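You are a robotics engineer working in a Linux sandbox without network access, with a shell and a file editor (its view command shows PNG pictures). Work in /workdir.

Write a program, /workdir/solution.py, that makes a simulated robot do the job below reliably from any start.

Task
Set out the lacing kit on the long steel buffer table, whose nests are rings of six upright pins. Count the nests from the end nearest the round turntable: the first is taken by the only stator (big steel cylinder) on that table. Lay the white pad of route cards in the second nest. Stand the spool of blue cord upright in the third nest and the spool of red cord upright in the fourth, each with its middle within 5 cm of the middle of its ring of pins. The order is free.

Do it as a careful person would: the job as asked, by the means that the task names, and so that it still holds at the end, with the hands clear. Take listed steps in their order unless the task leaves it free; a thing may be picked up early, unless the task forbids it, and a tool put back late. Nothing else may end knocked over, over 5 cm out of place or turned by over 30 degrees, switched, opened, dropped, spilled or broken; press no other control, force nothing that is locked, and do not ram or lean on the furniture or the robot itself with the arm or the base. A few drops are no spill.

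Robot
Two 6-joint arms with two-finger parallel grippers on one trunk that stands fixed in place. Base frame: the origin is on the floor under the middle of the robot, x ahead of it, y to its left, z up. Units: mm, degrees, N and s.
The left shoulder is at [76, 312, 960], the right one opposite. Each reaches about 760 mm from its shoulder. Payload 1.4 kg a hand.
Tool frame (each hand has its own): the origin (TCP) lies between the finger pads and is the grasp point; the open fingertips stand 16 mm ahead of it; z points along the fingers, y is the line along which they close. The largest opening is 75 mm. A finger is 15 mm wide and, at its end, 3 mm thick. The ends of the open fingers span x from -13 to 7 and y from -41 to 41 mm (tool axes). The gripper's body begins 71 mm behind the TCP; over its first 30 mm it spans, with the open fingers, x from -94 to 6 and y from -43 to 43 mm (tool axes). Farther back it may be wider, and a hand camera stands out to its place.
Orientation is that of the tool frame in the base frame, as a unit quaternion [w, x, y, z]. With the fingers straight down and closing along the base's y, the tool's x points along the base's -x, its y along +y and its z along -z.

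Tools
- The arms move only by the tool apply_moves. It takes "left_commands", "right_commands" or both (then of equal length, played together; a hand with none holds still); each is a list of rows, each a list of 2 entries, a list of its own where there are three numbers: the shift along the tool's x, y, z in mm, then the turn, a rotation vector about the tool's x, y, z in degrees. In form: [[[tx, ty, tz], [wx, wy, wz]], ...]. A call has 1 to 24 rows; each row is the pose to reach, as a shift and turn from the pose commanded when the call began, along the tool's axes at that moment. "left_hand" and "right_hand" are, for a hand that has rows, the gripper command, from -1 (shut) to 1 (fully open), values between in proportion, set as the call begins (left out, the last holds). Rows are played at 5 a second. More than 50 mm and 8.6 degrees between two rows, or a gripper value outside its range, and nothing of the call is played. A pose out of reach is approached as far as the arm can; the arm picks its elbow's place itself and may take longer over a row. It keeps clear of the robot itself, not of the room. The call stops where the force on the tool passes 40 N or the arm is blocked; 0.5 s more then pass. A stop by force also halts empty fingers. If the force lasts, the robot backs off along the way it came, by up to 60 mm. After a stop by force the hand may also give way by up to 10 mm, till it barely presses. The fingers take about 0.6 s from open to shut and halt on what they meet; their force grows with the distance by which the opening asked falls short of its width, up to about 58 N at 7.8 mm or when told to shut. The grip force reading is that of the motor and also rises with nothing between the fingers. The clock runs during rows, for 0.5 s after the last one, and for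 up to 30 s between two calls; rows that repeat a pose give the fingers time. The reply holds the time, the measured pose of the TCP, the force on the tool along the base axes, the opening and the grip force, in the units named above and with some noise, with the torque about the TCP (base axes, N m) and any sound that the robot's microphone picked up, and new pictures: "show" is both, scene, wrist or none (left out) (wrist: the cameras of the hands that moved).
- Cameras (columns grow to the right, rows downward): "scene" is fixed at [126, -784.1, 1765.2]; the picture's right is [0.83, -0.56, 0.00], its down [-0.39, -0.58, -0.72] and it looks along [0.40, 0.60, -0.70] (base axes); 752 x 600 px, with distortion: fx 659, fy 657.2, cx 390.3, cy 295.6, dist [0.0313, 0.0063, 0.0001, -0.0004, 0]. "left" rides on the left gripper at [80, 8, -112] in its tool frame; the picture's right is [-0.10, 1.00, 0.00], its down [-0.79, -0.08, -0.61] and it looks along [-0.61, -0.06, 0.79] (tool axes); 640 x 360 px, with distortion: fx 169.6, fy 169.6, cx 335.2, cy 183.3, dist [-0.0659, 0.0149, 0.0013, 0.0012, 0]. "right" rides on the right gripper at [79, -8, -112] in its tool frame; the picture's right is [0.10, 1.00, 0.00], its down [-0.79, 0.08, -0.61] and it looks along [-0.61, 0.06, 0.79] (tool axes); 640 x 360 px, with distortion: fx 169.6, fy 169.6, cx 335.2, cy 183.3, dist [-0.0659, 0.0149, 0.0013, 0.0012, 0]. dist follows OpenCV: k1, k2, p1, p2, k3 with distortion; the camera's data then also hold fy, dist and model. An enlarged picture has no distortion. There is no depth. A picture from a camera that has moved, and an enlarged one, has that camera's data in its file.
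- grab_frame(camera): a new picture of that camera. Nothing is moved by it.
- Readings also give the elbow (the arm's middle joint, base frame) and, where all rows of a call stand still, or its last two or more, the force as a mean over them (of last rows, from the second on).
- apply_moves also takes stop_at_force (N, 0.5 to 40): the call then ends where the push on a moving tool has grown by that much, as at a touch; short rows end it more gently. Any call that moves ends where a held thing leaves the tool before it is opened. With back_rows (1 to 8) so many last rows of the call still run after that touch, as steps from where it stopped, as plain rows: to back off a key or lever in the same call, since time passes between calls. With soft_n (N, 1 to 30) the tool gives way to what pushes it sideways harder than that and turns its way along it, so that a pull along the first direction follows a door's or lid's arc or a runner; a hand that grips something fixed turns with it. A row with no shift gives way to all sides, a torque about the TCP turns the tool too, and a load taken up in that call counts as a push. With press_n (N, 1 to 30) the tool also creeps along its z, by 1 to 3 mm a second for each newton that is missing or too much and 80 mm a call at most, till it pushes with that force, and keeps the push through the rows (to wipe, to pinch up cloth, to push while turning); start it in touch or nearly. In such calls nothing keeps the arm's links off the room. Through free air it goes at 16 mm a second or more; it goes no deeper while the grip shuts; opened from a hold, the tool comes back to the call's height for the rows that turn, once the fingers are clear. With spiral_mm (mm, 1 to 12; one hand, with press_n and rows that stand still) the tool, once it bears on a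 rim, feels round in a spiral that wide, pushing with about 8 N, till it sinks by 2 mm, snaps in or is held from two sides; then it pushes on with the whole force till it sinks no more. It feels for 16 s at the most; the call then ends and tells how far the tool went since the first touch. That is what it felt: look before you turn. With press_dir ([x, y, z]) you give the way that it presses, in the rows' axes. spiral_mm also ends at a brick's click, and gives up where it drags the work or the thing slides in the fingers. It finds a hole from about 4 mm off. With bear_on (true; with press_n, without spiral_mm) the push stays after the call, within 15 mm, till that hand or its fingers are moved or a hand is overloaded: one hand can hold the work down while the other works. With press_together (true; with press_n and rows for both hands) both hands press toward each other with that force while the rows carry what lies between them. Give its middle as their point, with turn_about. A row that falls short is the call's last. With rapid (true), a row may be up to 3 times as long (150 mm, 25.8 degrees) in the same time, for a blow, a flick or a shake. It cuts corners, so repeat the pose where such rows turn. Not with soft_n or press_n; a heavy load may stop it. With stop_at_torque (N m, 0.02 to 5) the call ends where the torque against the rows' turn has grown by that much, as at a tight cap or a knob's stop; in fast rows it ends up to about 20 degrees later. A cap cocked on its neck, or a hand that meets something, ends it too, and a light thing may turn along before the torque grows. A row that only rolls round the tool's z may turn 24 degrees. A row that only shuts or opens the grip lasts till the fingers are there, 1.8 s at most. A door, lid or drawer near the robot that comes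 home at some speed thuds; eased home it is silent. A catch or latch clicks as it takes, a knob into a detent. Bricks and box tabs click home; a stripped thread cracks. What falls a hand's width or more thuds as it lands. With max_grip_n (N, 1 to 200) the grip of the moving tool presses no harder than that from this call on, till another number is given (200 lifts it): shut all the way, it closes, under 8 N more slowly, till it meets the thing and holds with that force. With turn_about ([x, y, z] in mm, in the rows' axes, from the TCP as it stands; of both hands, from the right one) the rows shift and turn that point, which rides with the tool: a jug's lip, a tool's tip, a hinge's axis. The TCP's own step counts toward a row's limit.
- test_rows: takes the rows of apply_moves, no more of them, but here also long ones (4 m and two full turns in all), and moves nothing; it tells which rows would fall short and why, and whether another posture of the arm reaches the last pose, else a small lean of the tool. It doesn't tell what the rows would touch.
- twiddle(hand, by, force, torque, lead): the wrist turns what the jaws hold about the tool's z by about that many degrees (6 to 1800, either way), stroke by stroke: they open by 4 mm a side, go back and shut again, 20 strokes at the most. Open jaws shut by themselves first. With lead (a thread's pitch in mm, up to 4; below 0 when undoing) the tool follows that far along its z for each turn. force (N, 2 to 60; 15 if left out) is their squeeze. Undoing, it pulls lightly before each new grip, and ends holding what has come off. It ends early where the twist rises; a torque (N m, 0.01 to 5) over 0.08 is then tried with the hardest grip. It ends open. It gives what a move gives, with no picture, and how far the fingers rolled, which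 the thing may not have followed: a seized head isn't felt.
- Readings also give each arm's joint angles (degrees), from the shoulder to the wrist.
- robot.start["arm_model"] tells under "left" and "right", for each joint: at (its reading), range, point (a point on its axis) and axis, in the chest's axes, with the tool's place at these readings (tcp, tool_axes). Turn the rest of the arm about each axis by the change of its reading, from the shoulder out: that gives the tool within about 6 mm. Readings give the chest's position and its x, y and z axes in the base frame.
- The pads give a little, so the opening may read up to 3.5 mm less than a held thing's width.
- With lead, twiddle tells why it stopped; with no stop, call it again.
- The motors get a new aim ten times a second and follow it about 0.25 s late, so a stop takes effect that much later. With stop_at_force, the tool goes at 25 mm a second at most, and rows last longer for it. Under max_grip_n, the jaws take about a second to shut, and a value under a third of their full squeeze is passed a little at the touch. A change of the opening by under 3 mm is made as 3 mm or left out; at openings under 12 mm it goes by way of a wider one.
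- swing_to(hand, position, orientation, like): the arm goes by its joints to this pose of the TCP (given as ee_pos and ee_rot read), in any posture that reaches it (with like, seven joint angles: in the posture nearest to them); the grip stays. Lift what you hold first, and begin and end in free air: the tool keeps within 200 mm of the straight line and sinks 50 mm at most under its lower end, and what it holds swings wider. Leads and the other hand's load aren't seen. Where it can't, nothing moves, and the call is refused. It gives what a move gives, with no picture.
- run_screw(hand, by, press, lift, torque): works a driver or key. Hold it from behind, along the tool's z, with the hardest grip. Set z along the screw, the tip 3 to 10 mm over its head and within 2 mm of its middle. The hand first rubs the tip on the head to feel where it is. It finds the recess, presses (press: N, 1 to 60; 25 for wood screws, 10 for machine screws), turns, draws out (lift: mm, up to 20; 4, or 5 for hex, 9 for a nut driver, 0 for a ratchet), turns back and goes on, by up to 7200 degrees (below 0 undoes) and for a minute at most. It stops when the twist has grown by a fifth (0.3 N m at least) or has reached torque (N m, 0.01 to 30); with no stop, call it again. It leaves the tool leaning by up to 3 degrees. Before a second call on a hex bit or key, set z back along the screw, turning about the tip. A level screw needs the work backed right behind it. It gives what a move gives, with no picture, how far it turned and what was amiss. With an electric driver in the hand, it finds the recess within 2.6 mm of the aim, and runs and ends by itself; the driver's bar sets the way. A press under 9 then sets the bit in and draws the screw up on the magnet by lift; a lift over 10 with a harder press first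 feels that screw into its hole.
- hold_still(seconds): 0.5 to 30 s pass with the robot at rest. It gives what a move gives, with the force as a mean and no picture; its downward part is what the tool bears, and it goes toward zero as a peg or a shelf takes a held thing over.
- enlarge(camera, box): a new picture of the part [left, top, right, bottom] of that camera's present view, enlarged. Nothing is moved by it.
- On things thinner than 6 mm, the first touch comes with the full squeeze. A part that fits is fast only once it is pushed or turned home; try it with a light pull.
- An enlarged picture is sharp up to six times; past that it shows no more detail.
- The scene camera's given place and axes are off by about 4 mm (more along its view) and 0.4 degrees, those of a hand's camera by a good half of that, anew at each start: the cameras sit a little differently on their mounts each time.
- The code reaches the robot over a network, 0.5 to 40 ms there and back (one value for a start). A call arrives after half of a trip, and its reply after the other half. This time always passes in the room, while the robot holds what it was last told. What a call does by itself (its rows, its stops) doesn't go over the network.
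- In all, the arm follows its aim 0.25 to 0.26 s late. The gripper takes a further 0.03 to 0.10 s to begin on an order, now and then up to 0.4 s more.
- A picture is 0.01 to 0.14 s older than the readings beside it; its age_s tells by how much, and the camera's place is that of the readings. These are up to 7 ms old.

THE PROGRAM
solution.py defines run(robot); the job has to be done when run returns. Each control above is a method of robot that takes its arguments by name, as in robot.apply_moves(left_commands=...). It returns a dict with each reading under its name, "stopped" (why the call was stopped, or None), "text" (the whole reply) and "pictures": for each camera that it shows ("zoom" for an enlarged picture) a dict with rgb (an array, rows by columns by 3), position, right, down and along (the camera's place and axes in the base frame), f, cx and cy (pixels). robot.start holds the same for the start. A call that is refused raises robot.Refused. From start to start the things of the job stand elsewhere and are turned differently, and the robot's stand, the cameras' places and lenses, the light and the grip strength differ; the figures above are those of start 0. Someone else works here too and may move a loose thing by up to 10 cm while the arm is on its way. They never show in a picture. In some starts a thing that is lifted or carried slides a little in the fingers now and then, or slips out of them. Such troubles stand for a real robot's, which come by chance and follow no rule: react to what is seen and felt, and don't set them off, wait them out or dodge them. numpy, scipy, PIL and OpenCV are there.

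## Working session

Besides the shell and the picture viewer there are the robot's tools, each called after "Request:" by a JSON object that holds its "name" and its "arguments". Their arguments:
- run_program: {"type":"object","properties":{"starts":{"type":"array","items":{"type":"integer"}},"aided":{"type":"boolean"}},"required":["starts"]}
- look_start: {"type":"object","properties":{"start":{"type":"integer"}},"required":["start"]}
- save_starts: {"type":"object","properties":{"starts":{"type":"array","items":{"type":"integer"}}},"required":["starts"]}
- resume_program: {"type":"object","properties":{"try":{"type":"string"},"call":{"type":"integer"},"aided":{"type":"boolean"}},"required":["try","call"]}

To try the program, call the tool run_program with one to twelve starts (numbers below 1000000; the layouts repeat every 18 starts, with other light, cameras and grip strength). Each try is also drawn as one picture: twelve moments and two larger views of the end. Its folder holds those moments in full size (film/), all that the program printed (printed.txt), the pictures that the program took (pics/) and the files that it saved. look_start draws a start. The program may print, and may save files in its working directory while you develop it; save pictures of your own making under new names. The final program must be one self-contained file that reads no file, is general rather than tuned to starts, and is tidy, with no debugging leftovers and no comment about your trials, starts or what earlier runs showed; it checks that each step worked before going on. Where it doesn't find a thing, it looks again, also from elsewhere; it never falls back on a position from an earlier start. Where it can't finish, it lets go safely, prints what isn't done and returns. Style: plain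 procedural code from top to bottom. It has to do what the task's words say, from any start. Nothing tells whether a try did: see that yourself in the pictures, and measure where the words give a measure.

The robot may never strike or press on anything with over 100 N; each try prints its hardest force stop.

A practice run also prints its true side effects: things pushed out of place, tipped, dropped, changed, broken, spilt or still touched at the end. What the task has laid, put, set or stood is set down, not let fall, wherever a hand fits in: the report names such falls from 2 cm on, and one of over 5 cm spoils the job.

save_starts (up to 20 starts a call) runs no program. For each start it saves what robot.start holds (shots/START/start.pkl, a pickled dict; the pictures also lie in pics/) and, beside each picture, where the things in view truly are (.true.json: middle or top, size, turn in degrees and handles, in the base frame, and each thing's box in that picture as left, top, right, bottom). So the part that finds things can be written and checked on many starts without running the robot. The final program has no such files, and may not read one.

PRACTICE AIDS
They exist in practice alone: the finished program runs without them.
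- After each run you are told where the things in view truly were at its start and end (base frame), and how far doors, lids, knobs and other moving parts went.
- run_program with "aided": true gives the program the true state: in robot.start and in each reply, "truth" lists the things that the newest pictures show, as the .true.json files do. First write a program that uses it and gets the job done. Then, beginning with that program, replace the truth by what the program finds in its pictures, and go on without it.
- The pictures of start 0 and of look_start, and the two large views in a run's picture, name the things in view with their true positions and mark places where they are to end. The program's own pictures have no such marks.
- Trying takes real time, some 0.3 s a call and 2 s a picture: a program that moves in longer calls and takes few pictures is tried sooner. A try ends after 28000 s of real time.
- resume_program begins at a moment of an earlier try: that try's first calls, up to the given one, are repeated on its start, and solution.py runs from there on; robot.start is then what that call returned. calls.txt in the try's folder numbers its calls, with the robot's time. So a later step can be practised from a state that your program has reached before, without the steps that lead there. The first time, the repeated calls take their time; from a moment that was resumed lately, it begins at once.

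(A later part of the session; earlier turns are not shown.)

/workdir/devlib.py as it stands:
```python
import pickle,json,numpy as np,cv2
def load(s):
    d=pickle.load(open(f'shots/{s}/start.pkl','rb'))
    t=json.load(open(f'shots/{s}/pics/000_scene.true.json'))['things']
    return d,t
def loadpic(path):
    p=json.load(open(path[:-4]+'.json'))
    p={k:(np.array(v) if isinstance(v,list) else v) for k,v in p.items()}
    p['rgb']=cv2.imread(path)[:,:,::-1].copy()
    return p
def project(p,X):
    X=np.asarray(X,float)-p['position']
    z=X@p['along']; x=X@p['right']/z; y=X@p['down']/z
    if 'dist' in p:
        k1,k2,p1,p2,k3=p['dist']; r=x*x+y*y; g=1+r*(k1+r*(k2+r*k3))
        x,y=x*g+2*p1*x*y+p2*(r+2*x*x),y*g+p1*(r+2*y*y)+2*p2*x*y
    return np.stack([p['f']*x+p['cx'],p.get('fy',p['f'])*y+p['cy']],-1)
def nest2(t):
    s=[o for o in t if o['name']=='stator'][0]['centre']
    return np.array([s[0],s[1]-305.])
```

```bash
cd /workdir && cat src/c_task.py
```

```text
# ---------------------------------------------------------------- Keeping track of the things

def find(view, table, name, last):
    if name != "pad":
        return find_spool(view, table, name)
    T = find_pad(view, table, range(-110, 111, 6), range(-110, 111, 6), STATOR_TOP, last)
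    return T if T is not None else find_pad(view, table, range(-90, 91, 6), range(-900, -150, 6), 0, last)


def sight(cell, view, name):
    """Notes where the thing is in this view. If it isn't seen, the arms still keep clear of where it last was."""
    T = None if view is None else find(view, cell.table, name, cell.things[name])
    cell.seen[name] = T is not None
    if T is not None:
        cell.things[name] = T
    return T is not None


def survey(cell):
    """Takes both hands out of the way and looks at all the things with the scene camera."""
    for hand in SIDE:
        park(cell, hand)
    view = scene_view(cell)
    for name in NEST_OF:
        sight(cell, view, name)


def search(cell, name):
    """Looks for a thing with the hands' cameras, nest by nest. False if it isn't seen."""
    looks = {"red": [("right", 3), ("right", 4), ("left", 2)],
             "blue": [("left", 2), ("right", 3), ("right", 2), ("right", 4)],
             "pad": [("left", 1), ("left", 2), ("right", 3)]}[name]
    for hand, number in looks:
        place = carry(cell.table, nest(number) + (STATOR_TOP if number == 1 else 30) * UP)
        if sight(cell, lookout(cell, hand, place), name):
            return True
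    print(f"The {NAMES[name]} is nowhere to be seen")
    return False


def in_place(cell, name):
    if not cell.seen[name]:
        return False
    T = cell.things[name]
    off = local(cell.table, T[:3, 3]) - nest(NEST_OF[name])
    return size(off[:2]) < 38 and off[2] < 9 and tilt_of(T) < 5


def take_hold(cell, hand, name, opening, force):
    """Shuts the fingers on the thing. False, with the fingers open again, if they don't hold it."""
    arm = cell.arms[hand]
    before = arm.width
    arm.load, arm.in_hand = name, np.linalg.inv(tool(cell, hand)) @ cell.things[name]
    set_opening(cell, hand, opening, force)
    if not holding(cell, hand):
        print(f"The {hand} hand shut to {arm.width} mm and doesn't hold the {NAMES[name]}")
        let_go(cell, hand, before)
    return arm.load is not None


def let_go(cell, hand, opening):
    """Opens the fingers. Where the thing is then has to be seen anew."""
    arm = cell.arms[hand]
    if holding(cell, hand):
        cell.things[arm.load] = tool(cell, hand) @ arm.in_hand
    cell.seen[arm.load], arm.load = False, None
    set_opening(cell, hand, opening)


def lower_onto_table(cell, hand, goal):
    """Lowers what the hand holds for the last few millimetres, till it is down."""
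    for depth in (3, 5, 7, 9, 9, 9):
        felt = not follow(cell, hand, [shifted(goal, -depth * UP)], 5, stop_at_force=15)
        height = tool(cell, hand)[2, 3] - goal[2, 3]
        if height < (5 if felt else 1):
            break
    return height < 10


# ---------------------------------------------------------------- The spools

# A spool is held by its top flange. A seat is where the flange's middle lies between the fingers, as the tool's
# x and z, and how much less safe that is than the first; the others keep the fingers further from the pins.
SEATS = np.array([[-10, -12, 0], [-4, -12, 2], [-7, -4, 2], [-2, -4, 4], [-4, 2, 6], [-3, 7, 12]])
PITCHES = np.arange(12, 85, 4)
CARRY_HEIGHT = TABLE_Z + 150

# The fingers are told to shut only a little further than the flange lets them, so that they can't fling it away.
# In the loose grip a spool swings plumb by its own weight; so one that has fallen over is stood up.
SPOOL_SQUEEZE, FIRM_GRIP, LOOSE_GRIP = 62.0, 20.0, 4.0


def flange_of(spools):
    return carry(spools, (SPOOL_HEIGHT - FLANGE / 2) * UP)


def backed_off(grips, axes, distance, rise=0):
    """Poses on the way in to a spool. The way is nearly square to its axis, so that the fingertips pass its rim."""
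    z = grips[..., :3, 2]
    inward, along = unit(z - dot(z, axes) * axes), np.clip(dot(z, axes), -0.5, 0.5)
    return shifted(grips, rise * UP - distance * (along * axes + np.sqrt(1 - along ** 2) * inward))


def raised(grips):
    """Poses in which a spool hangs clear of the pins; the tool is pitched up a little, for the sake of its reach."""
    z = grips[..., :3, 2]
    pitch = np.minimum(np.degrees(np.arcsin(-z[..., 2])) - 10, 40)
    return pose(facing(azimuth_of(z), pitch), grips[..., :3, 3] * [1, 1, 0] + CARRY_HEIGHT * UP)


def best_grips(cell, hand, colour, spools, seats):
    """For a spool at each of these poses and for each pitch of the tool: how good the best grip is, and that grip."""
    offset, side, seat = grid(range(-84, 85, 6), [1, -1], range(len(seats))).T
    seat = seats[seat.astype(int)]
    flanges = flange_of(spools)[:, None, None]
    z = facing(azimuth_of(flanges - arm_base(hand)) + offset, PITCHES[:, None])[..., 2]
    axes = np.broadcast_to(spools[:, None, None, :3, 2], z.shape)
    y = side[:, None] * unit(np.cross(axes, z))
    x = np.cross(y, z)
    grips = pose(np.stack([x, y, z], -1), flanges - seat[:, :1] * x - seat[:, 1:2] * z)

    clear_of_palm = dot(axes, z) < np.where(dot(axes, x) < 0, 0.72, 0.15)
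    room_at, room = room_around(cell, hand, colour, FULL_OPENING), np.zeros(z.shape[:-1])
    some = clear_of_palm[..., 0] & (x[..., 2] < 0.15)
    room[some] = room_at(grips[some])
    some = room > 0
    if some.any():
        near, axes = grips[some], axes[some]
        way_in = [backed_off(near, axes, distance) for distance in (20, 40, 60)] + [backed_off(near, axes, 70, 45)]
        way_up = [shifted(near, 30 * UP), *np.moveaxis(between(shifted(near, 30 * UP), raised(near), 2), 1, 0)]
        room[some] = np.minimum(room[some], room_at(np.stack(way_in + way_up)).min(0))
    merit = np.sqrt(22 * room.clip(0, 22)) - 0.03 * np.abs(offset) - 0.1 * np.abs(PITCHES[:, None] - 48) - seat[:, 2]
    merit[room < 1] = -np.inf
    return merit.max(-1), np.take_along_axis(grips, merit.argmax(-1)[..., None, None, None], 2)[:, :, 0]


def free_spots(cell, colour, spots):
    """Poses of a spool that stands clear of all else at those of the spots, given in the table's frame."""
    feet = carry(cell.table, spots)
    free = gaps(shifted(cell.table, -100 * UP), obstacles(cell, colour), feet + 10 * UP) > SPOOL_RADIUS + 14
    return pose(position=feet[free])


def best_pair(hand, spools, takes, spots, stands, worth):
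    """The best way for this hand from one of the spool's poses to one of the spots, each of which has its worth."""
    take_merit, stand_merit = takes[0].max(0), np.minimum(stands[0], worth)[:, None]
    tilt = np.abs(PITCHES[:, None] - PITCHES) if len(spools) == 1 else 0
    merit = np.minimum(take_merit[:, None], stand_merit) + 0.1 * stand_merit - 0.3 * tilt
    spot, hold, stance = np.unravel_index(merit.argmax(), merit.shape)
    end = takes[0][:, hold].argmax()
    return SimpleNamespace(merit=merit.max(), hand=hand, spool=spools[end], grip=takes[1][end, hold],
                           foot=spots[spot, :3, 3], stance=stands[1][spot, stance])


def plan_spool(cell, colour):
    """Which hand takes the spool and how, and where and how it sets it down: in its nest or, where that can't
    be done well in one go, at a spot from which it can be taken on. None if there is no way."""
    spool, middle = cell.things[colour], nest(NEST_OF[colour])
    spools = np.array([T for T in (spool, other_end(spool)) if tilt_of(T) < 135])
    goals = free_spots(cell, colour, middle + np.vstack([[0, 0, 0], circle(12, 0, 6), circle(24, 0, 8)]))
    if len(goals) == 0:
        return None
    off_middle = 0.25 * size(goals[:, :3, 3] - carry(cell.table, middle))[:, None]
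    takes = {hand: best_grips(cell, hand, colour, spools, SEATS) for hand in SIDE}
    ends = {hand: best_grips(cell, hand, colour, goals, SEATS[:1]) for hand in SIDE}
    plans = [best_pair(hand, spools, takes[hand], goals, (ends[hand][0] - off_middle, ends[hand][1]), np.inf)
             for hand in SIDE]
    between_arms = local(cell.table, [0, 0, 0])[1] + np.arange(-130, 131, 20)
    spots = free_spots(cell, colour, grid(np.arange(-80, 61, 20), between_arms, [0]))
    if max(plan.merit for plan in plans) < 13 and len(spots):
        stops = {hand: best_grips(cell, hand, colour, spots, SEATS[:1]) for hand in SIDE}
        onward = np.max([np.minimum(stops[hand][0].max(1), ends[hand][0].max()) for hand in SIDE], 0)[:, None]
        for hand in SIDE:
            plans.append(best_pair(hand, spools, takes[hand], spots, stops[hand], onward))
            plans[-1].merit -= 7
    plan = max(plans, key=lambda plan: plan.merit)
    return plan if np.isfinite(plan.merit) else None


def grip_as_seen(cell, colour, plan):
    """The planned grip on the spool where it is now seen. None if that is far from where it was."""
    if not sight(cell, hand_view(cell, plan.hand), colour):
        return None
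    seen = cell.things[colour]
    if seen[:3, 2] @ plan.spool[:3, 2] < 0:
        seen = cell.things[colour] = other_end(seen)
    step = np.r_[flange_of(seen) - flange_of(plan.spool), swing(plan.spool[:3, 2], seen[:3, 2])]
    return nudged(plan.grip, step, flange_of(plan.spool)) if size(step[:3]) < 14 and size(step[3:]) < 8 else None


def close_in(cell, colour, plan):
    """Brings the open fingers round the spool, looking at each step. False if that fails or the spool has moved."""
    hand, axis = plan.hand, plan.spool[:3, 2]
    for back in (60, 42, 0):
        grip = grip_as_seen(cell, colour, plan)
        if grip is None:
            print(f"The {NAMES[colour]} isn't where it was")
            return False
        aside = grip[:3, 1] * dot(grip[:3, 1], grip[:3, 3] - tool(cell, hand)[:3, 3])
        lined_up = back > 0 or settle(cell, hand, shifted(tool(cell, hand), aside), [99, 0.8, 99])
        goal = backed_off(grip, axis, back)
        if not (lined_up and follow(cell, hand, [goal], 15, stop_at_force=25)
                and settle(cell, hand, goal, [3, 1.2, 4] if back else [3, 3, 3], stop_at_force=25)):
            return False
    return True


def hang(cell, hand):
    """Lets the held spool swing plumb in a loose grip, and grips it firmly again."""
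    arm = cell.arms[hand]
    set_opening(cell, hand, SPOOL_SQUEEZE, LOOSE_GRIP)
    cell.robot.hold_still(seconds=1)
    set_opening(cell, hand, SPOOL_SQUEEZE, FIRM_GRIP)
    T = tool(cell, hand) @ arm.in_hand
    arm.in_hand = np.linalg.inv(tool(cell, hand)) @ nudged(T, np.r_[0, 0, 0, swing(T[:3, 2], UP)], flange_of(T))


def take_spool(cell, colour, plan):
    """Grips the spool and lifts it; the hand draws back if it gets no hold."""
    hand, axis, fallen = plan.hand, plan.spool[:3, 2], tilt_of(plan.spool) > 10
    outside = backed_off(plan.grip, axis, 70, 45)
    set_opening(cell, hand, FULL_OPENING)
    if not travel(cell, hand, outside):
        return
    if close_in(cell, colour, plan) and take_hold(cell, hand, colour, SPOOL_SQUEEZE, LOOSE_GRIP if fallen else FIRM_GRIP):
        T = tool(cell, hand)
        if follow(cell, hand, [shifted(T, 30 * UP), raised(T)], 12) and settle(cell, hand, raised(T), 12) and fallen:
            hang(cell, hand)
    elif size(tool(cell, hand)[:3, 3] - outside[:3, 3]) > 20:
        follow(cell, hand, [backed_off(plan.grip, axis, 60), outside], 15)


def check_spool(cell, hand):
    """Looks how the spool sits in the hand. False if it isn't there."""
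    arm = cell.arms[hand]
    view = hand_view(cell, hand)
    if view is not None:
        T, axle = tool(cell, hand) @ arm.in_hand, tool(cell, hand)[:3, 1]
        fit = partial(fit_spool, view, grey_gradient(view), cord_colour(view, arm.load))
        fits = [fit(nudged(T, np.r_[0, 0, 0, angle * axle], flange_of(T)), flange_of(T), [5, 5, 5, 6, 6, 6])
                for angle in (0, -15, 15, -30, 30)]
        T, score = max(fits, key=lambda fit: fit[1])
        if score > 1:
            arm.in_hand = np.linalg.inv(tool(cell, hand)) @ T
    return holding(cell, hand)


def standing_pose(cell, hand, plan):
    """The tool pose, turned about as planned, that stands the held spool on the table as upright as room allows."""
    in_hand = cell.arms[hand].in_hand
    righting = swing((plan.stance @ in_hand)[:3, 2], UP)
    poses = pose(turn(np.linspace(1, 0, 6)[:, None] * righting) @ plan.stance[:3, :3])
    spools = poses @ in_hand
    poses[:, :3, 3] = plan.foot - spools[:, :3, 3] + SPOOL_RADIUS * np.sin(np.radians(tilt_of(spools)))[:, None] * UP
    room = room_around(cell, hand, cell.arms[hand].load, FULL_OPENING)(np.stack([poses, shifted(poses, 35 * UP)])).min(0)
    return poses[(np.minimum(room, 12) - 0.4 * tilt_of(spools) - 30 * (room < 2)).argmax()]


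def stand_spool(cell, colour, plan):
    """Carries the held spool to its place, stands it there and draws the hand back."""
    hand, arm = plan.hand, cell.arms[plan.hand]
    if not (travel(cell, hand, raised(plan.stance)) and check_spool(cell, hand)
            and follow(cell, hand, [shifted(standing_pose(cell, hand, plan), rise * UP) for rise in (35, 18)], 20)):
        return
    if tilt_of(tool(cell, hand) @ arm.in_hand) > 15:
        hang(cell, hand)
    if check_spool(cell, hand) and lower_onto_table(cell, hand, standing_pose(cell, hand, plan)):
        let_go(cell, hand, FULL_OPENING)
        T = tool(cell, hand)
        follow(cell, hand, [backed_off(T, UP, 60), backed_off(T, UP, 70, 45)], 15)
        sight(cell, hand_view(cell, hand), colour)


def move_spool(cell, colour):
    """Takes the spool to its nest, or a step nearer to it. False if there is no way to do that."""
    for _ in range(4):
        plan = plan_spool(cell, colour)
        if plan is None:
            print(f"There is no way to move the {NAMES[colour]}")
            return False
        hand = plan.hand
        if not cell.arms[hand].calibrated:
            sight(cell, lookout(cell, hand, carry(plan.spool, SPOOL_MIDDLE)), colour)
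        elif park(cell, other(hand)):
            print(f"The {hand} hand takes the {NAMES[colour]} from {plan.spool[:2, 3].round()} to {plan.foot[:2].round()}")
            take_spool(cell, colour, plan)
        for _ in range(3):
            if holding(cell, hand):
                stand_spool(cell, colour, plan)
        if cell.arms[hand].load or not cell.seen[colour] or in_place(cell, colour):
            break
    return True


# ---------------------------------------------------------------- The pad

PAD_OPENING, RELEASE_OPENING = 44.0, 32.0


def along_tool(T, distance):
    return shifted(T, distance * T[..., :3, 2])


def pad_grips(cell, hand):
    """Tool poses that pinch the pad by its faces where it overhangs, best first, and how good each is."""
    P = cell.things["pad"]
    rim, outward = pad_rim(12)
    spots = np.vstack([rim - depth * outward for depth in (10, 16)])
    spot, azimuth, roll = grid(range(len(spots)), range(0, 360, 10), [-90, 90]).T
    grips = pose(facing(azimuth, 0, roll), spots[spot.astype(int)])
    hold = (PAD_HALF - np.abs(carry(grips, [[[0, 0, 14], [-9, 0, 0], [3, 0, 0]]])))[..., :2].min((1, 2))
    good = (hold > 4) & (local(grips, rim[None])[..., 2].min(1) > -46)
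    grips, hold = P @ grips[good], hold[good]
    room_at = room_around(cell, hand, "pad", PAD_OPENING)
    room = np.min([room_at(along_tool(grips, -back)) for back in (0, 35, 70)] + [room_at(shifted(grips, 25 * UP))], 0)
    merit = np.minimum(room, 12) + 0.6 * np.minimum(hold, 12) - 0.08 * size(grips[:, :3, 3] - P[:3, 3])
    order = [i for i in np.argsort(-merit) if room[i] > 4]
    return grips[order], merit[order]


def plan_laying(cell, hand, in_hand):
    """How to lay the pad in its nest, and how good that way is. The pad is stood aslant on its far edge; then
    the opened fingers sink and draw back, so that its near edge slides down the lower one."""
    sides = np.array([[1, 0, 0], [0, 1, 0], [-1, 0, 0], [0, -1, 0]])
    far = sides[(sides @ in_hand[2, :3]).argmax()]
    half = np.abs(far) @ PAD_HALF
    middle = carry(cell.table, nest(NEST_OF["pad"]))
    offset, slant = grid(range(-80, 81, 5), range(35, 71, 5)).T
    azimuth = azimuth_of(middle - arm_base(hand)) + offset
    ahead = turn(azimuth[:, None] * UP)[:, :, 0]
    hinge = middle + (half - 24) * ahead
    rotation = turn(slant[:, None] * np.cross(UP, ahead)) @ turn((azimuth - azimuth_of(far))[:, None] * UP)
    touch = pose(rotation, hinge - rotation @ (half * far - PAD_HALF * UP)) @ np.linalg.inv(in_hand)
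    tip = carry(touch, [-np.array([3, np.sign(in_hand[1, 2]) * RELEASE_OPENING / 2, -16])])[:, 0]
    low = shifted(touch, ahead * (dot(hinge - tip, ahead) - 2 * half + 6) + (TABLE_Z + 13 - tip[:, 2:]) * UP)
    out = shifted(low, 3 * UP - 18 * ahead)
    steps = np.stack([shifted(touch, 75 * UP), touch, low, out, shifted(along_tool(out, -30), 50 * UP)], 1)
    room = ease(cell.arms[hand], gripper_balls(hand, RELEASE_OPENING), shifted(cell.table, -20 * UP), obstacles(cell, "pad"),
                np.concatenate([steps[:, :1], between(steps[:, :-1], steps[:, 1:], 2).reshape(len(steps), -1, 4, 4)], 1))
    merit = np.minimum(room.min(1), 20) - 0.15 * np.abs(slant - 55) - 0.02 * np.abs(offset)
    return steps[merit.argmax()], merit.max()


def plan_pad(cell, hand):
    """The grip with which the pad is best taken and laid, or None."""
    grips, merits = pad_grips(cell, hand)
    layings = np.array([plan_laying(cell, hand, np.linalg.inv(grip) @ cell.things["pad"])[1] for grip in grips[:10]])
    return grips[(merits[:10] + 0.5 * layings - 100 * (layings < 0)).argmax()] if np.any(layings >= 0) else None


def take_pad(cell, hand, grip):
    """Makes sure that the pad still lies where it was seen, pinches it and lifts it."""
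    outside, near = along_tool(grip, -75), along_tool(grip, -45)
    set_opening(cell, hand, PAD_OPENING)
    if not travel(cell, hand, shifted(outside, 85 * UP)):
        return
    expected = cell.things["pad"]
    if not sight(cell, hand_view(cell, hand), "pad") or size(cell.things["pad"][:3, 3] - expected[:3, 3]) > 14:
        print("The pad isn't where it was")
        return
    cell.things["pad"] = expected
    if (follow(cell, hand, [outside, near], 20) and settle(cell, hand, near, [3, 4, 5]) and hand_view(cell, hand)
            and follow(cell, hand, [near, grip], 12) and settle(cell, hand, grip, [2.5, 2, 3])
            and take_hold(cell, hand, "pad", 0, FULL_GRIP)):
        follow(cell, hand, [shifted(grip, 25 * UP)], 10)
    else:
        follow(cell, hand, [outside], 15)


def lay_pad(cell, hand):
    """Carries the held pad to its nest, lays it there and draws the hand back."""
    arm = cell.arms[hand]
    (above, touch, low, out, away), _ = plan_laying(cell, hand, arm.in_hand)
    if not (travel(cell, hand, above) and holding(cell, hand)):
        return False
    hand_view(cell, hand)
    if not (follow(cell, hand, [above, shifted(touch, 15 * UP)], 15) and holding(cell, hand)):
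        return False
    hand_view(cell, hand)
    if not (settle(cell, hand, shifted(touch, 12 * UP), [4, 4, 4]) and lower_onto_table(cell, hand, shifted(touch, 2 * UP))):
        return False
    let_go(cell, hand, RELEASE_OPENING)
    follow(cell, hand, [low, out], 8)
    follow(cell, hand, [away], 15)
    sight(cell, hand_view(cell, hand), "pad")
    return True


def move_pad(cell):
    """Takes the pad to its nest. False if there is no way to do that."""
    hand, middle = "left", carry(cell.table, nest(NEST_OF["pad"]))
    if gaps(shifted(cell.table, -100 * UP), obstacles(cell, "pad"), middle[None] + 10 * UP)[0] < 95:
        print("The pad's nest isn't free")
        return False
    if not cell.arms[hand].calibrated:
        lookout(cell, hand, middle + 30 * UP)
    grip = plan_pad(cell, hand)
    if grip is None:
        print("There is no way to move the pad")
        return False
    print(f"The {hand} hand takes the pad from {cell.things['pad'][:3, 3].round()}")
    take_pad(cell, hand, grip)
    for _ in range(3):
        if holding(cell, hand):
            lay_pad(cell, hand)
    return True


# ---------------------------------------------------------------- The job

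def begin(robot):
    """What is known of the robot and the table at the start, or None if the table isn't found."""
    picture = robot.start["pictures"]["scene"]
    for _ in range(4):
        table = find_table(as_view(picture, camera_pose(picture)))
        if table is not None:
            break
        picture = robot.grab_frame(camera="scene")["pictures"]["scene"]
    else:
        return None
    level = pose(turn(azimuth_of(table[:3, 0]) * UP), carry(table, nest(3)) * [1, 1, 0] + TABLE_Z * UP)
    cell = SimpleNamespace(robot=robot, table=level @ pose(position=-nest(3)), arms={},
                           things=dict.fromkeys(NEST_OF), seen=dict.fromkeys(NEST_OF, False))
    cell.scene_camera = cell.table @ np.linalg.inv(table) @ camera_pose(picture)
    for hand in SIDE:
        cell.arms[hand] = SimpleNamespace(hand=hand, twist=np.eye(3), offset=np.zeros(3), calibrated=False,
                                          mount_errors=[], lookouts=[], load=None, in_hand=None, parked=True)
    note(cell, robot.start)
    for hand, arm in cell.arms.items():
        arm.rest, arm.mount = arm.read, np.linalg.inv(arm.read) @ camera_pose(robot.start["pictures"][hand])
    return cell


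def empty_hands(cell):
    """Opens a hand that has lost its load; what a hand still holds is first lowered till it rests on something."""
    for hand, arm in cell.arms.items():
        if holding(cell, hand):
            print(f"The {hand} hand puts the {NAMES[arm.load]} down where it is")
            T = tool(cell, hand)
            balls = thing_balls(arm.load, T @ arm.in_hand)
            follow(cell, hand, [shifted(T, (TABLE_Z - 3 - min(balls[:, 2] - balls[:, 3])) * UP)], 8, stop_at_force=15)
            let_go(cell, hand, FULL_OPENING)
            follow(cell, hand, [shifted(along_tool(tool(cell, hand), -50), 20 * UP)], 15)
        elif arm.load:
            print(f"The {NAMES[arm.load]} has slipped out of the {hand} hand")
            let_go(cell, hand, FULL_OPENING)


def set_out(cell):
    """Moves the first thing that isn't in its place, again and again, till all are or it has been tried enough."""
    tries_left = dict.fromkeys(NEST_OF, 9)
    while True:
        survey(cell)
        name = next((name for name in NEST_OF if tries_left[name] > 0
                     and not ((cell.seen[name] or search(cell, name)) and in_place(cell, name))), None)
        if name is None:
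            return
        went_on = cell.seen[name] and (move_pad(cell) if name == "pad" else move_spool(cell, name))
        tries_left[name] -= 1 if went_on else 4
        empty_hands(cell)


def run(robot):
    cell = begin(robot)
    if cell is None:
        print("Not done: the buffer table wasn't found, and nothing has been moved")
        return
    for _ in range(3):
        try:
            empty_hands(cell)
            set_out(cell)
            for hand in SIDE:
                park(cell, hand)
            break
        except robot.Refused as refusal:
            print(f"A call was refused: {refusal}")
    for name, number in NEST_OF.items():
        print(f"The {NAMES[name]} is in nest {number}" if in_place(cell, name)
              else f"Not done: the {NAMES[name]} isn't in nest {number}")
```

```bash
cd /workdir && cat src/dbg.py && cat drop.py && cat t18.py && cat t25.py && cat t26.py && cat mkres.py && cat d1.py && ls runs
```

```text
np.set_printoptions(suppress=True,precision=1,linewidth=200)
def _wrap(name,show):
    f=globals()[name]
    def g(*a,**k):
        r=f(*a,**k)
        try: print('   .',name,show(r,*a,**k))
        except Exception as e: print('   .',name,'?',e)
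        return r
    globals()[name]=g
def _p(T): return None if T is None else f"{T[:3,3]} tilt {tilt_of(T):.0f} yaw {azimuth_of(T[:3,0 if tilt_of(T)<45 else 2]):.0f}"
_wrap('find',lambda r,v,t,n,l:f"{n} {_p(r)} rel {None if r is None else local(t,r[:3,3])-nest(round(1-local(t,r[:3,3])[1]/305))}")
_wrap('take_hold',lambda r,c,h,n,*_:f"{r} w {c.arms[h].width} f {c.arms[h].squeeze} at {tool(c,h)[:3,3]} inhand {c.arms[h].in_hand[:3,3]}")
_wrap('check_spool',lambda r,c,h:f"{r} flange {carry(c.arms[h].in_hand,76*UP)} {_p(tool(c,h)@c.arms[h].in_hand)}")
_wrap('lower_onto_table',lambda r,c,h,g:f"{r} {tool(c,h)[:3,3]-g[:3,3]}")
_wrap('plan_route',lambda r,s,g,f:None if r is None else f"ends {f(s):.0f} {f(g):.0f} least {route_costs(s,np.array(r[:2])[None],g,f,30)[1][0]:.0f}")
import pickle
_N=[0]
def _keep(name):
    f=globals()[name]
    def g(c,h):
        r=f(c,h);_N[0]+=1
        if r is not None:
            a=c.arms[h];v=dict(vars(r));v['rgb']=r.rgb.astype(np.uint8)
            pickle.dump(dict(view=v,table=c.table,hand=h,tool=tool(c,h),things=dict(c.things),load=a.load,in_hand=a.in_hand,width=a.width),open(f'view{_N[0]:03d}.pkl','wb'))
        print(f'   . view{_N[0]:03d}',end='')
        return r
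    globals()[name]=g
_keep('hand_view')
_wrap('hand_view',lambda r,c,h:f"{h} {r is not None} tool {tool(c,h)[:3,3]} off {c.arms[h].offset} tw {Rotation.from_matrix(c.arms[h].twist).as_rotvec(degrees=True)} w {c.arms[h].width}")

def _g(G,S): 
    L=np.linalg.inv(S)@G;return f"p {np.degrees(np.arcsin(-L[2,2])):.0f} seat {local(G,carry(S,76*UP))[[0,2]].round()} toolpitch {np.degrees(np.arcsin(-G[2,2])):.0f} az {azimuth_of(G[:3,2]):.0f}"
def _plan(r): return None if r is None else f"{r.hand} merit {r.merit:.1f} take {_g(r.grip,r.spool)} -> {r.foot[:2]} {_g(r.stance,pose(position=r.foot))}"
_wrap('plan_spool',lambda r,c,n:_plan(r))

_CALLS=[0]
class _R:
    def __init__(s,r): s._r=r;s.start=r.start;s.Refused=r.Refused
    def __getattr__(s,n):
        f=getattr(s._r,n)
        def g(**k):
            _CALLS[0]+=1;return f(**k)
        return g
def _state(name):
    f=globals()[name]
    def g(c,*a):
        d=dict(vars(c));d['robot']=None
        pickle.dump((d,a),open(f'state{_CALLS[0]:03d}_{name}.pkl','wb'));print(f'   . {name} at call {_CALLS[0]}')
        return f(c,*a)
    globals()[name]=g
for _n in ('move_pad','move_spool','lay_pad','stand_spool'): _state(_n)
_run=run
def run(robot): _run(_R(robot))

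import builtins,time
def print(*a,end='\n'):
    with open('log.txt','a') as f: builtins.print(*a,end=end,file=f)
    if not str(a[0]).startswith('   .'): builtins.print(*a,end=end)

_note=note
def note(cell,reply):
    cell.last_text=reply.get('text');return _note(cell,reply)
_follow=follow
def follow(cell,hand,stops,pace=35,**o):
    a=cell.arms[hand];r0=a.read;rest=a.rest;goal=as_read(a,stops[-1]);ok=_follow(cell,hand,stops,pace,**o)
    print(f'   . follow {hand} {ok} go {difference(r0,goal)} miss {difference(goal,a.read)} slack {np.minimum(arm_posture(hand,goal)[0]-JOINT_LOW,JOINT_HIGH-arm_posture(hand,goal)[0]).min():.0f}')
    if not ok: print('   . text',cell.last_text.replace('\n',' | ')[:700], arm_posture(hand,goal)[0])
    return ok

_travel=travel;_DROPS=[]
def travel(cell,hand,goal):
    arm=cell.arms[hand]
    if arm.load in ('red','blue') and arm.load not in _DROPS:
        _DROPS.append(arm.load)
        rng=np.random.default_rng(int(abs(cell.table[0,3]*1000))%10000+len(_DROPS)+SEED)
        T=tool(cell,hand);share=rng.uniform(0,1);mid=moved(T,difference(T,goal)*share)
        a=rng.uniform(0,360);mid=moved(mid,np.r_[0,0,10,TILT*turn(a*UP)[:,0]])
        if room_for(cell,hand)(mid)>5: _travel(cell,hand,mid)
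        set_opening(cell,hand,75);cell.robot.hold_still(seconds=0.5);set_opening(cell,hand,62,20)
        print(f'   . DROPPED {arm.load} at {tool(cell,hand)[:3,3]} w {arm.width}')
        return False
    return _travel(cell,hand,goal)
exec(open('off.py').read())
import os
_fs=fit_spool;LOG=[]
def fit_spool(v,g,c,T,p,s):
    r=_fs(v,g,c,T,p,s);LOG.append(f"{tilt_of(r[0]):.0f}:{r[1]:.2f}/{cord_overlap(v,c,r[0]):.2f}");return r
for run in sys.argv[1:]:
  for f in sorted(glob.glob(f'runs/{run}/view*.pkl')):
    v,d=loadview(f)
    if d.load: continue
    c=min(('red','blue'),key=lambda c:size(d.things[c][:3,3]-d.tool[:3,3]))
    if size(d.things[c][:3,3]-d.tool[:3,3])>260: continue
    LOG.clear();t0=time.time();T=find_spool(v,d.table,c)
    print(f[5:-4],c,None if T is None else (carry(T,SPOOL_MIDDLE)-carry(d.things[c],SPOOL_MIDDLE),round(tilt_of(T))),' '.join(LOG),'%.1fs'%(time.time()-t0))
exec(open('off.py').read())
ims=[]
for a in sys.argv[1:]:
    r,n,col=a.split(':');v,d=loadview(f'runs/{r}/view{int(n):03d}.pkl');L=d.things[col]
    g=grey_gradient(v);c=cord_colour(v,col)
    T,s=fit_spool(v,g,c,L,carry(L,SPOOL_MIDDLE),[5,5,2,0.01,0.01,8]);print(a,carry(L,SPOOL_MIDDLE),carry(T,SPOOL_MIDDLE),azimuth_of(L[:3,2]).round(),azimuth_of(T[:3,2]).round(),round(s,2),round(cord_overlap(v,c,T),2))
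    F=other_end(T) if local(T,v.eye)[2]<39 else T
    ims.append(draw(v,[(F,spool_outline,(0,255,0))],2,(carry(T,SPOOL_MIDDLE),160,160)))
while len(ims)%4: ims.append(ims[0]*0)
cv2.imwrite('pics/a.png',np.vstack([np.hstack(ims[i:i+4]) for i in range(0,len(ims),4)]))
exec(open('off.py').read())
import re
src=open('src/main.py').read();f0=src[src.index('def spool_outline('):src.index('def fit_spool(')]
data=[]
for run in sorted(glob.glob('runs/027_*'))+sorted(glob.glob('runs/025_*'))[:6]:
    s=int(run.split('start')[1]);tab,tr=truth(s)
    for f in sorted(glob.glob(run+'/view*.pkl'))[:5]:
        v,d=loadview(f)
        if d.load or d.hand!='right':continue
        t=tr['red']+carry(d.table,nest(3))-carry(tab,nest(3))
        if size((d.things['red'][:3,3]-t)[:2])<10 and size(v.eye-t)<230: data.append((v,t,grey_gradient(v),cord_colour(v,'red')))
print(len(data))
for dr,dz,dc in ((0,0,0.3),(0.7,0,0.3),(0.7,0.7,0.3),(0.7,0.7,1),(1.2,1,1),(0,2,0.3)):
    exec(f0.replace('SPOOL_RADIUS',f'(SPOOL_RADIUS-{dr})').replace('CORD_RADIUS - 0.3',f'CORD_RADIUS-{dc}').replace('(SPOOL_RADIUS-%s), SPOOL_HEIGHT,'%dr,'(SPOOL_RADIUS-%s), SPOOL_HEIGHT-%s,'%(dr,dz)))
    E=[]
    for v,t,g,c in data:
        T,s=fit_spool(v,g,c,pose(position=t),t,[5,5,3,.01,.01,.01]);a=unit((t-v.eye)*[1,1,0]);e=T[:3,3]-t
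        E.append([e@a,e@np.cross(UP,a),e[2],100*s])
    print(dr,dz,dc,np.median(E,0),np.std(E,0),flush=True)
import sys,base64,glob
f=glob.glob(f'runs/{sys.argv[1]}/state{int(sys.argv[2]):03d}_*.pkl')[0];print(f)
s=open('src/main.py').read()+open('src/dbg.py').read()+f'''
import base64
def run(robot):
    d,args=pickle.loads(base64.b64decode({base64.b64encode(open(f,'rb').read())!r}))
    cell=SimpleNamespace(**d);cell.robot=_R(robot);_CALLS[0]={int(sys.argv[2])}
    dev(cell,*args)
'''+open(sys.argv[3]).read()
open('solution.py','w').write(s)
_bg=best_grips
def best_grips(cell,hand,colour,spools,seats):
    m,g=_bg(cell,hand,colour,spools,seats)
    if len(spools)==2 and tilt_of(spools[0])>60: m[np.argmax(flange_of(spools)[:,0])]=-np.inf
    return m,g
def dev(cell,col):
    move_spool(cell,col);empty_hands(cell);survey(cell)
002_start0
005_start12
005_start16
006_start2
006_start7
006_start9
007_start2
008_start5
009_start5
010_start5
011_start5
012_start2
012_start5
013_start0
013_start13
013_start14
013_start2
014_start5
015_start5
016_start5
017_start5
018_start5
019_start5
020_start11
020_start14
020_start17
020_start2
020_start5
020_start8
021_start2
022_start2
023_start11
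024_start20
024_start23
024_start26
024_start29
024_start32
024_start35
025_start36
025_start37
025_start39
025_start40
025_start42
025_start43
025_start45
025_start46
025_start48
025_start49
025_start51
025_start52
026_start49
026_start52
027_start11
027_start14
027_start38
027_start41
027_start44
027_start47
027_start50
027_start53
028_start1
028_start10
028_start15
028_start3
028_start5
028_start9
029_start1
```

```bash
cd /workdir && ls -la runs/029_start1 | head -30; cat runs/029_start1/printed.txt | head -40; cat runs/029_start1/log.txt | cut -c1-220 | head -60; cat off.py
```

```text
total 2812
drwxr-xr-x  4 agent agent    4096 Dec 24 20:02 .
drwxr-xr-x 69 agent agent    4096 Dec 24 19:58 ..
-rw-r--r--  1 agent agent    1841 Jan  1  1970 calls.txt
drwxr-xr-x  2 agent agent    4096 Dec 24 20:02 film
-rw-r--r--  1 agent agent 1373918 Jan  1  1970 film.png
-rw-r--r--  1 agent agent    1396 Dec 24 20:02 log.txt
drwxr-xr-x  2 agent agent    4096 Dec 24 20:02 pics
-rw-r--r--  1 agent agent     101 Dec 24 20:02 printed.txt
-rw-r--r--  1 agent agent   75470 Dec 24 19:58 solution.py
-rw-r--r--  1 agent agent    3944 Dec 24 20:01 state074_move_spool.pkl
-rw-r--r--  1 agent agent  692767 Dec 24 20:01 view001.pkl
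-rw-r--r--  1 agent agent  692767 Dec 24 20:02 view002.pkl
The left hand takes the blue spool from [484. 123.] to [493.  88.]
The blue spool isn't where it was
   . move_spool at call 74
   . plan_spool left merit 2.9 take p 41 seat [-7. -4.] toolpitch 48 az -21 -> [493.   87.6] p 40 seat [-10. -12.] toolpitch 40 az -50
The left hand takes the blue spool from [484. 123.] to [493.  88.]
   . plan_route ends 94 56 least 32
   . follow left True go [ 145.4 -327.8    9.9   10.6   23.1  -79.1] miss [ 2.2  3.3  2.1 -0.3 -1.6  0.6] slack 25
   . view001   . hand_view left True tool [ 387.9  182.2 1133.9] off [-0.4 -4.1 -0.5] tw [-0.7 -0.4  2.6] w 75.0
   . find blue [ 489.4  120.3 1030.6] tilt 90 yaw 148 rel [-43.7  15.9  30.6]
   . follow left True go [  5.5 -10.6 -59.6   0.2   1.6  -1.4] miss [ 1.3  0.7 -0.3  0.1 -0.1  0.3] slack 39
   . follow left True go [-1.3 -0.7  0.3 -0.1  0.1 -0.3] miss [ 1.   0.  -0.3 -0.   0.   0.1] slack 39
   . view002   . hand_view left True tool [ 395.1  172.  1074.5] off [ 0.3 -3.7  0. ] tw [-0.4 -0.1  2.6] w 75.0
   . find blue None rel None
The blue spool isn't where it was
   . follow left True go [-11.9   3.6  56.2   0.   -0.4   0.1] miss [ 0.5  0.5  1.1 -0.3 -0.4 -0.3] slack 26
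   . plan_route ends 56 94 least 34
   . follow left True go [-150.1  330.8   -1.8   -7.4  -21.4   79.6] miss [ 0.6 -2.1  2.7  0.4  0.1 -0.5] slack 44
   . find red [ 530.3 -503.2  999. ] tilt 0 yaw 0 rel [ 0.2  2.7 -1. ]
   . find blue [ 483.7  124.  1033.7] tilt 90 yaw 148 rel [-49.4  19.6  33.7]
   . find pad None rel None
exec(open('src/main.py').read())
import devlib as D,time,sys,glob,pickle
from mont import mont
np.set_printoptions(suppress=True,precision=1,linewidth=200)
_d,_t=D.load(0);MOUNT={}
for h in SIDE:
    w,x,y,z=_d[h+'_ee_rot'];MOUNT[h]=np.linalg.inv(pose(Rotation.from_quat([x,y,z,w]).as_matrix(),_d[h+'_ee_pos']))@camera_pose(_d['pictures'][h])
def truth(s):
    _,t=D.load(s%18);c=D.nest2(t)
    sp=sorted([np.array(o['centre'])-39*UP for o in t if 'spool' in o['name'] and o['centre'][1]>-600],key=lambda c:c[1])
    return pose(position=[c[0],c[1]+305,1000]),dict(red=sp[0],blue=sp[1])
def regview(f,table):
    h='left' if 'left' in f else 'right';p=D.loadpic(f);v=as_view(p,camera_pose(p));T=v.pose@np.linalg.inv(MOUNT[h])
    t=fit_table(v,grey_gradient(v)*~hidden_by(v,T,gripper_balls(h,75)[3:])[...,None],table,carry(T,WRIST/2),[12,12,10,3,3,3])
    return None if t is None else as_view(p,table@np.linalg.inv(t)@v.pose)
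def loadview(f):
    d=pickle.load(open(f,'rb'));v=SimpleNamespace(**d['view']);v.rgb=v.rgb.astype(np.float32);return v,SimpleNamespace(**d)
def draw(view,items,k=2,crop=None):
    im=cv2.resize(view.rgb[...,::-1].astype(np.uint8),None,fx=k,fy=k,interpolation=cv2.INTER_CUBIC)
    for T,outline,c in items:
        px=project(view,carry(T,outline(local(T,view.eye))[0]))
        for q in px: cv2.circle(im,tuple(((q+.5)*k-.5).round().astype(int)),1,c,-1)
    if crop is not None:
        q=(project(view,np.array([crop[0]]))[0]+.5)*k
        im=cv2.getRectSubPix(im,(crop[1]*k,crop[2]*k),(float(q[0]),float(q[1])))
    return im
```

```bash
cd /workdir && cp -r src src_bak4 && export OMP_NUM_THREADS=1 && timeout 550 python t26.py
```

```text
23
0 0 0.3 [  2.8   0.2  -2.3 152.9] [ 1.5  3.8  1.1 27.5]
0.7 0 0.3 [  1.4   0.1  -1.9 151.3] [ 1.8  3.8  2.7 26.6]
0.7 0.7 0.3 [  0.4   0.1  -1.3 151.8] [ 1.5  3.8  1.  27.5]
0.7 0.7 1 [ -0.1   0.2  -1.1 154.1] [ 0.9  3.7  1.1 27.5]
1.2 1 1 [ -1.3   0.1  -0.6 152.1] [ 0.9  3.7  1.1 27.4]
0 2 0.3 [  1.2   0.1  -0.5 149.8] [ 1.5  3.8  1.  27.2]
```

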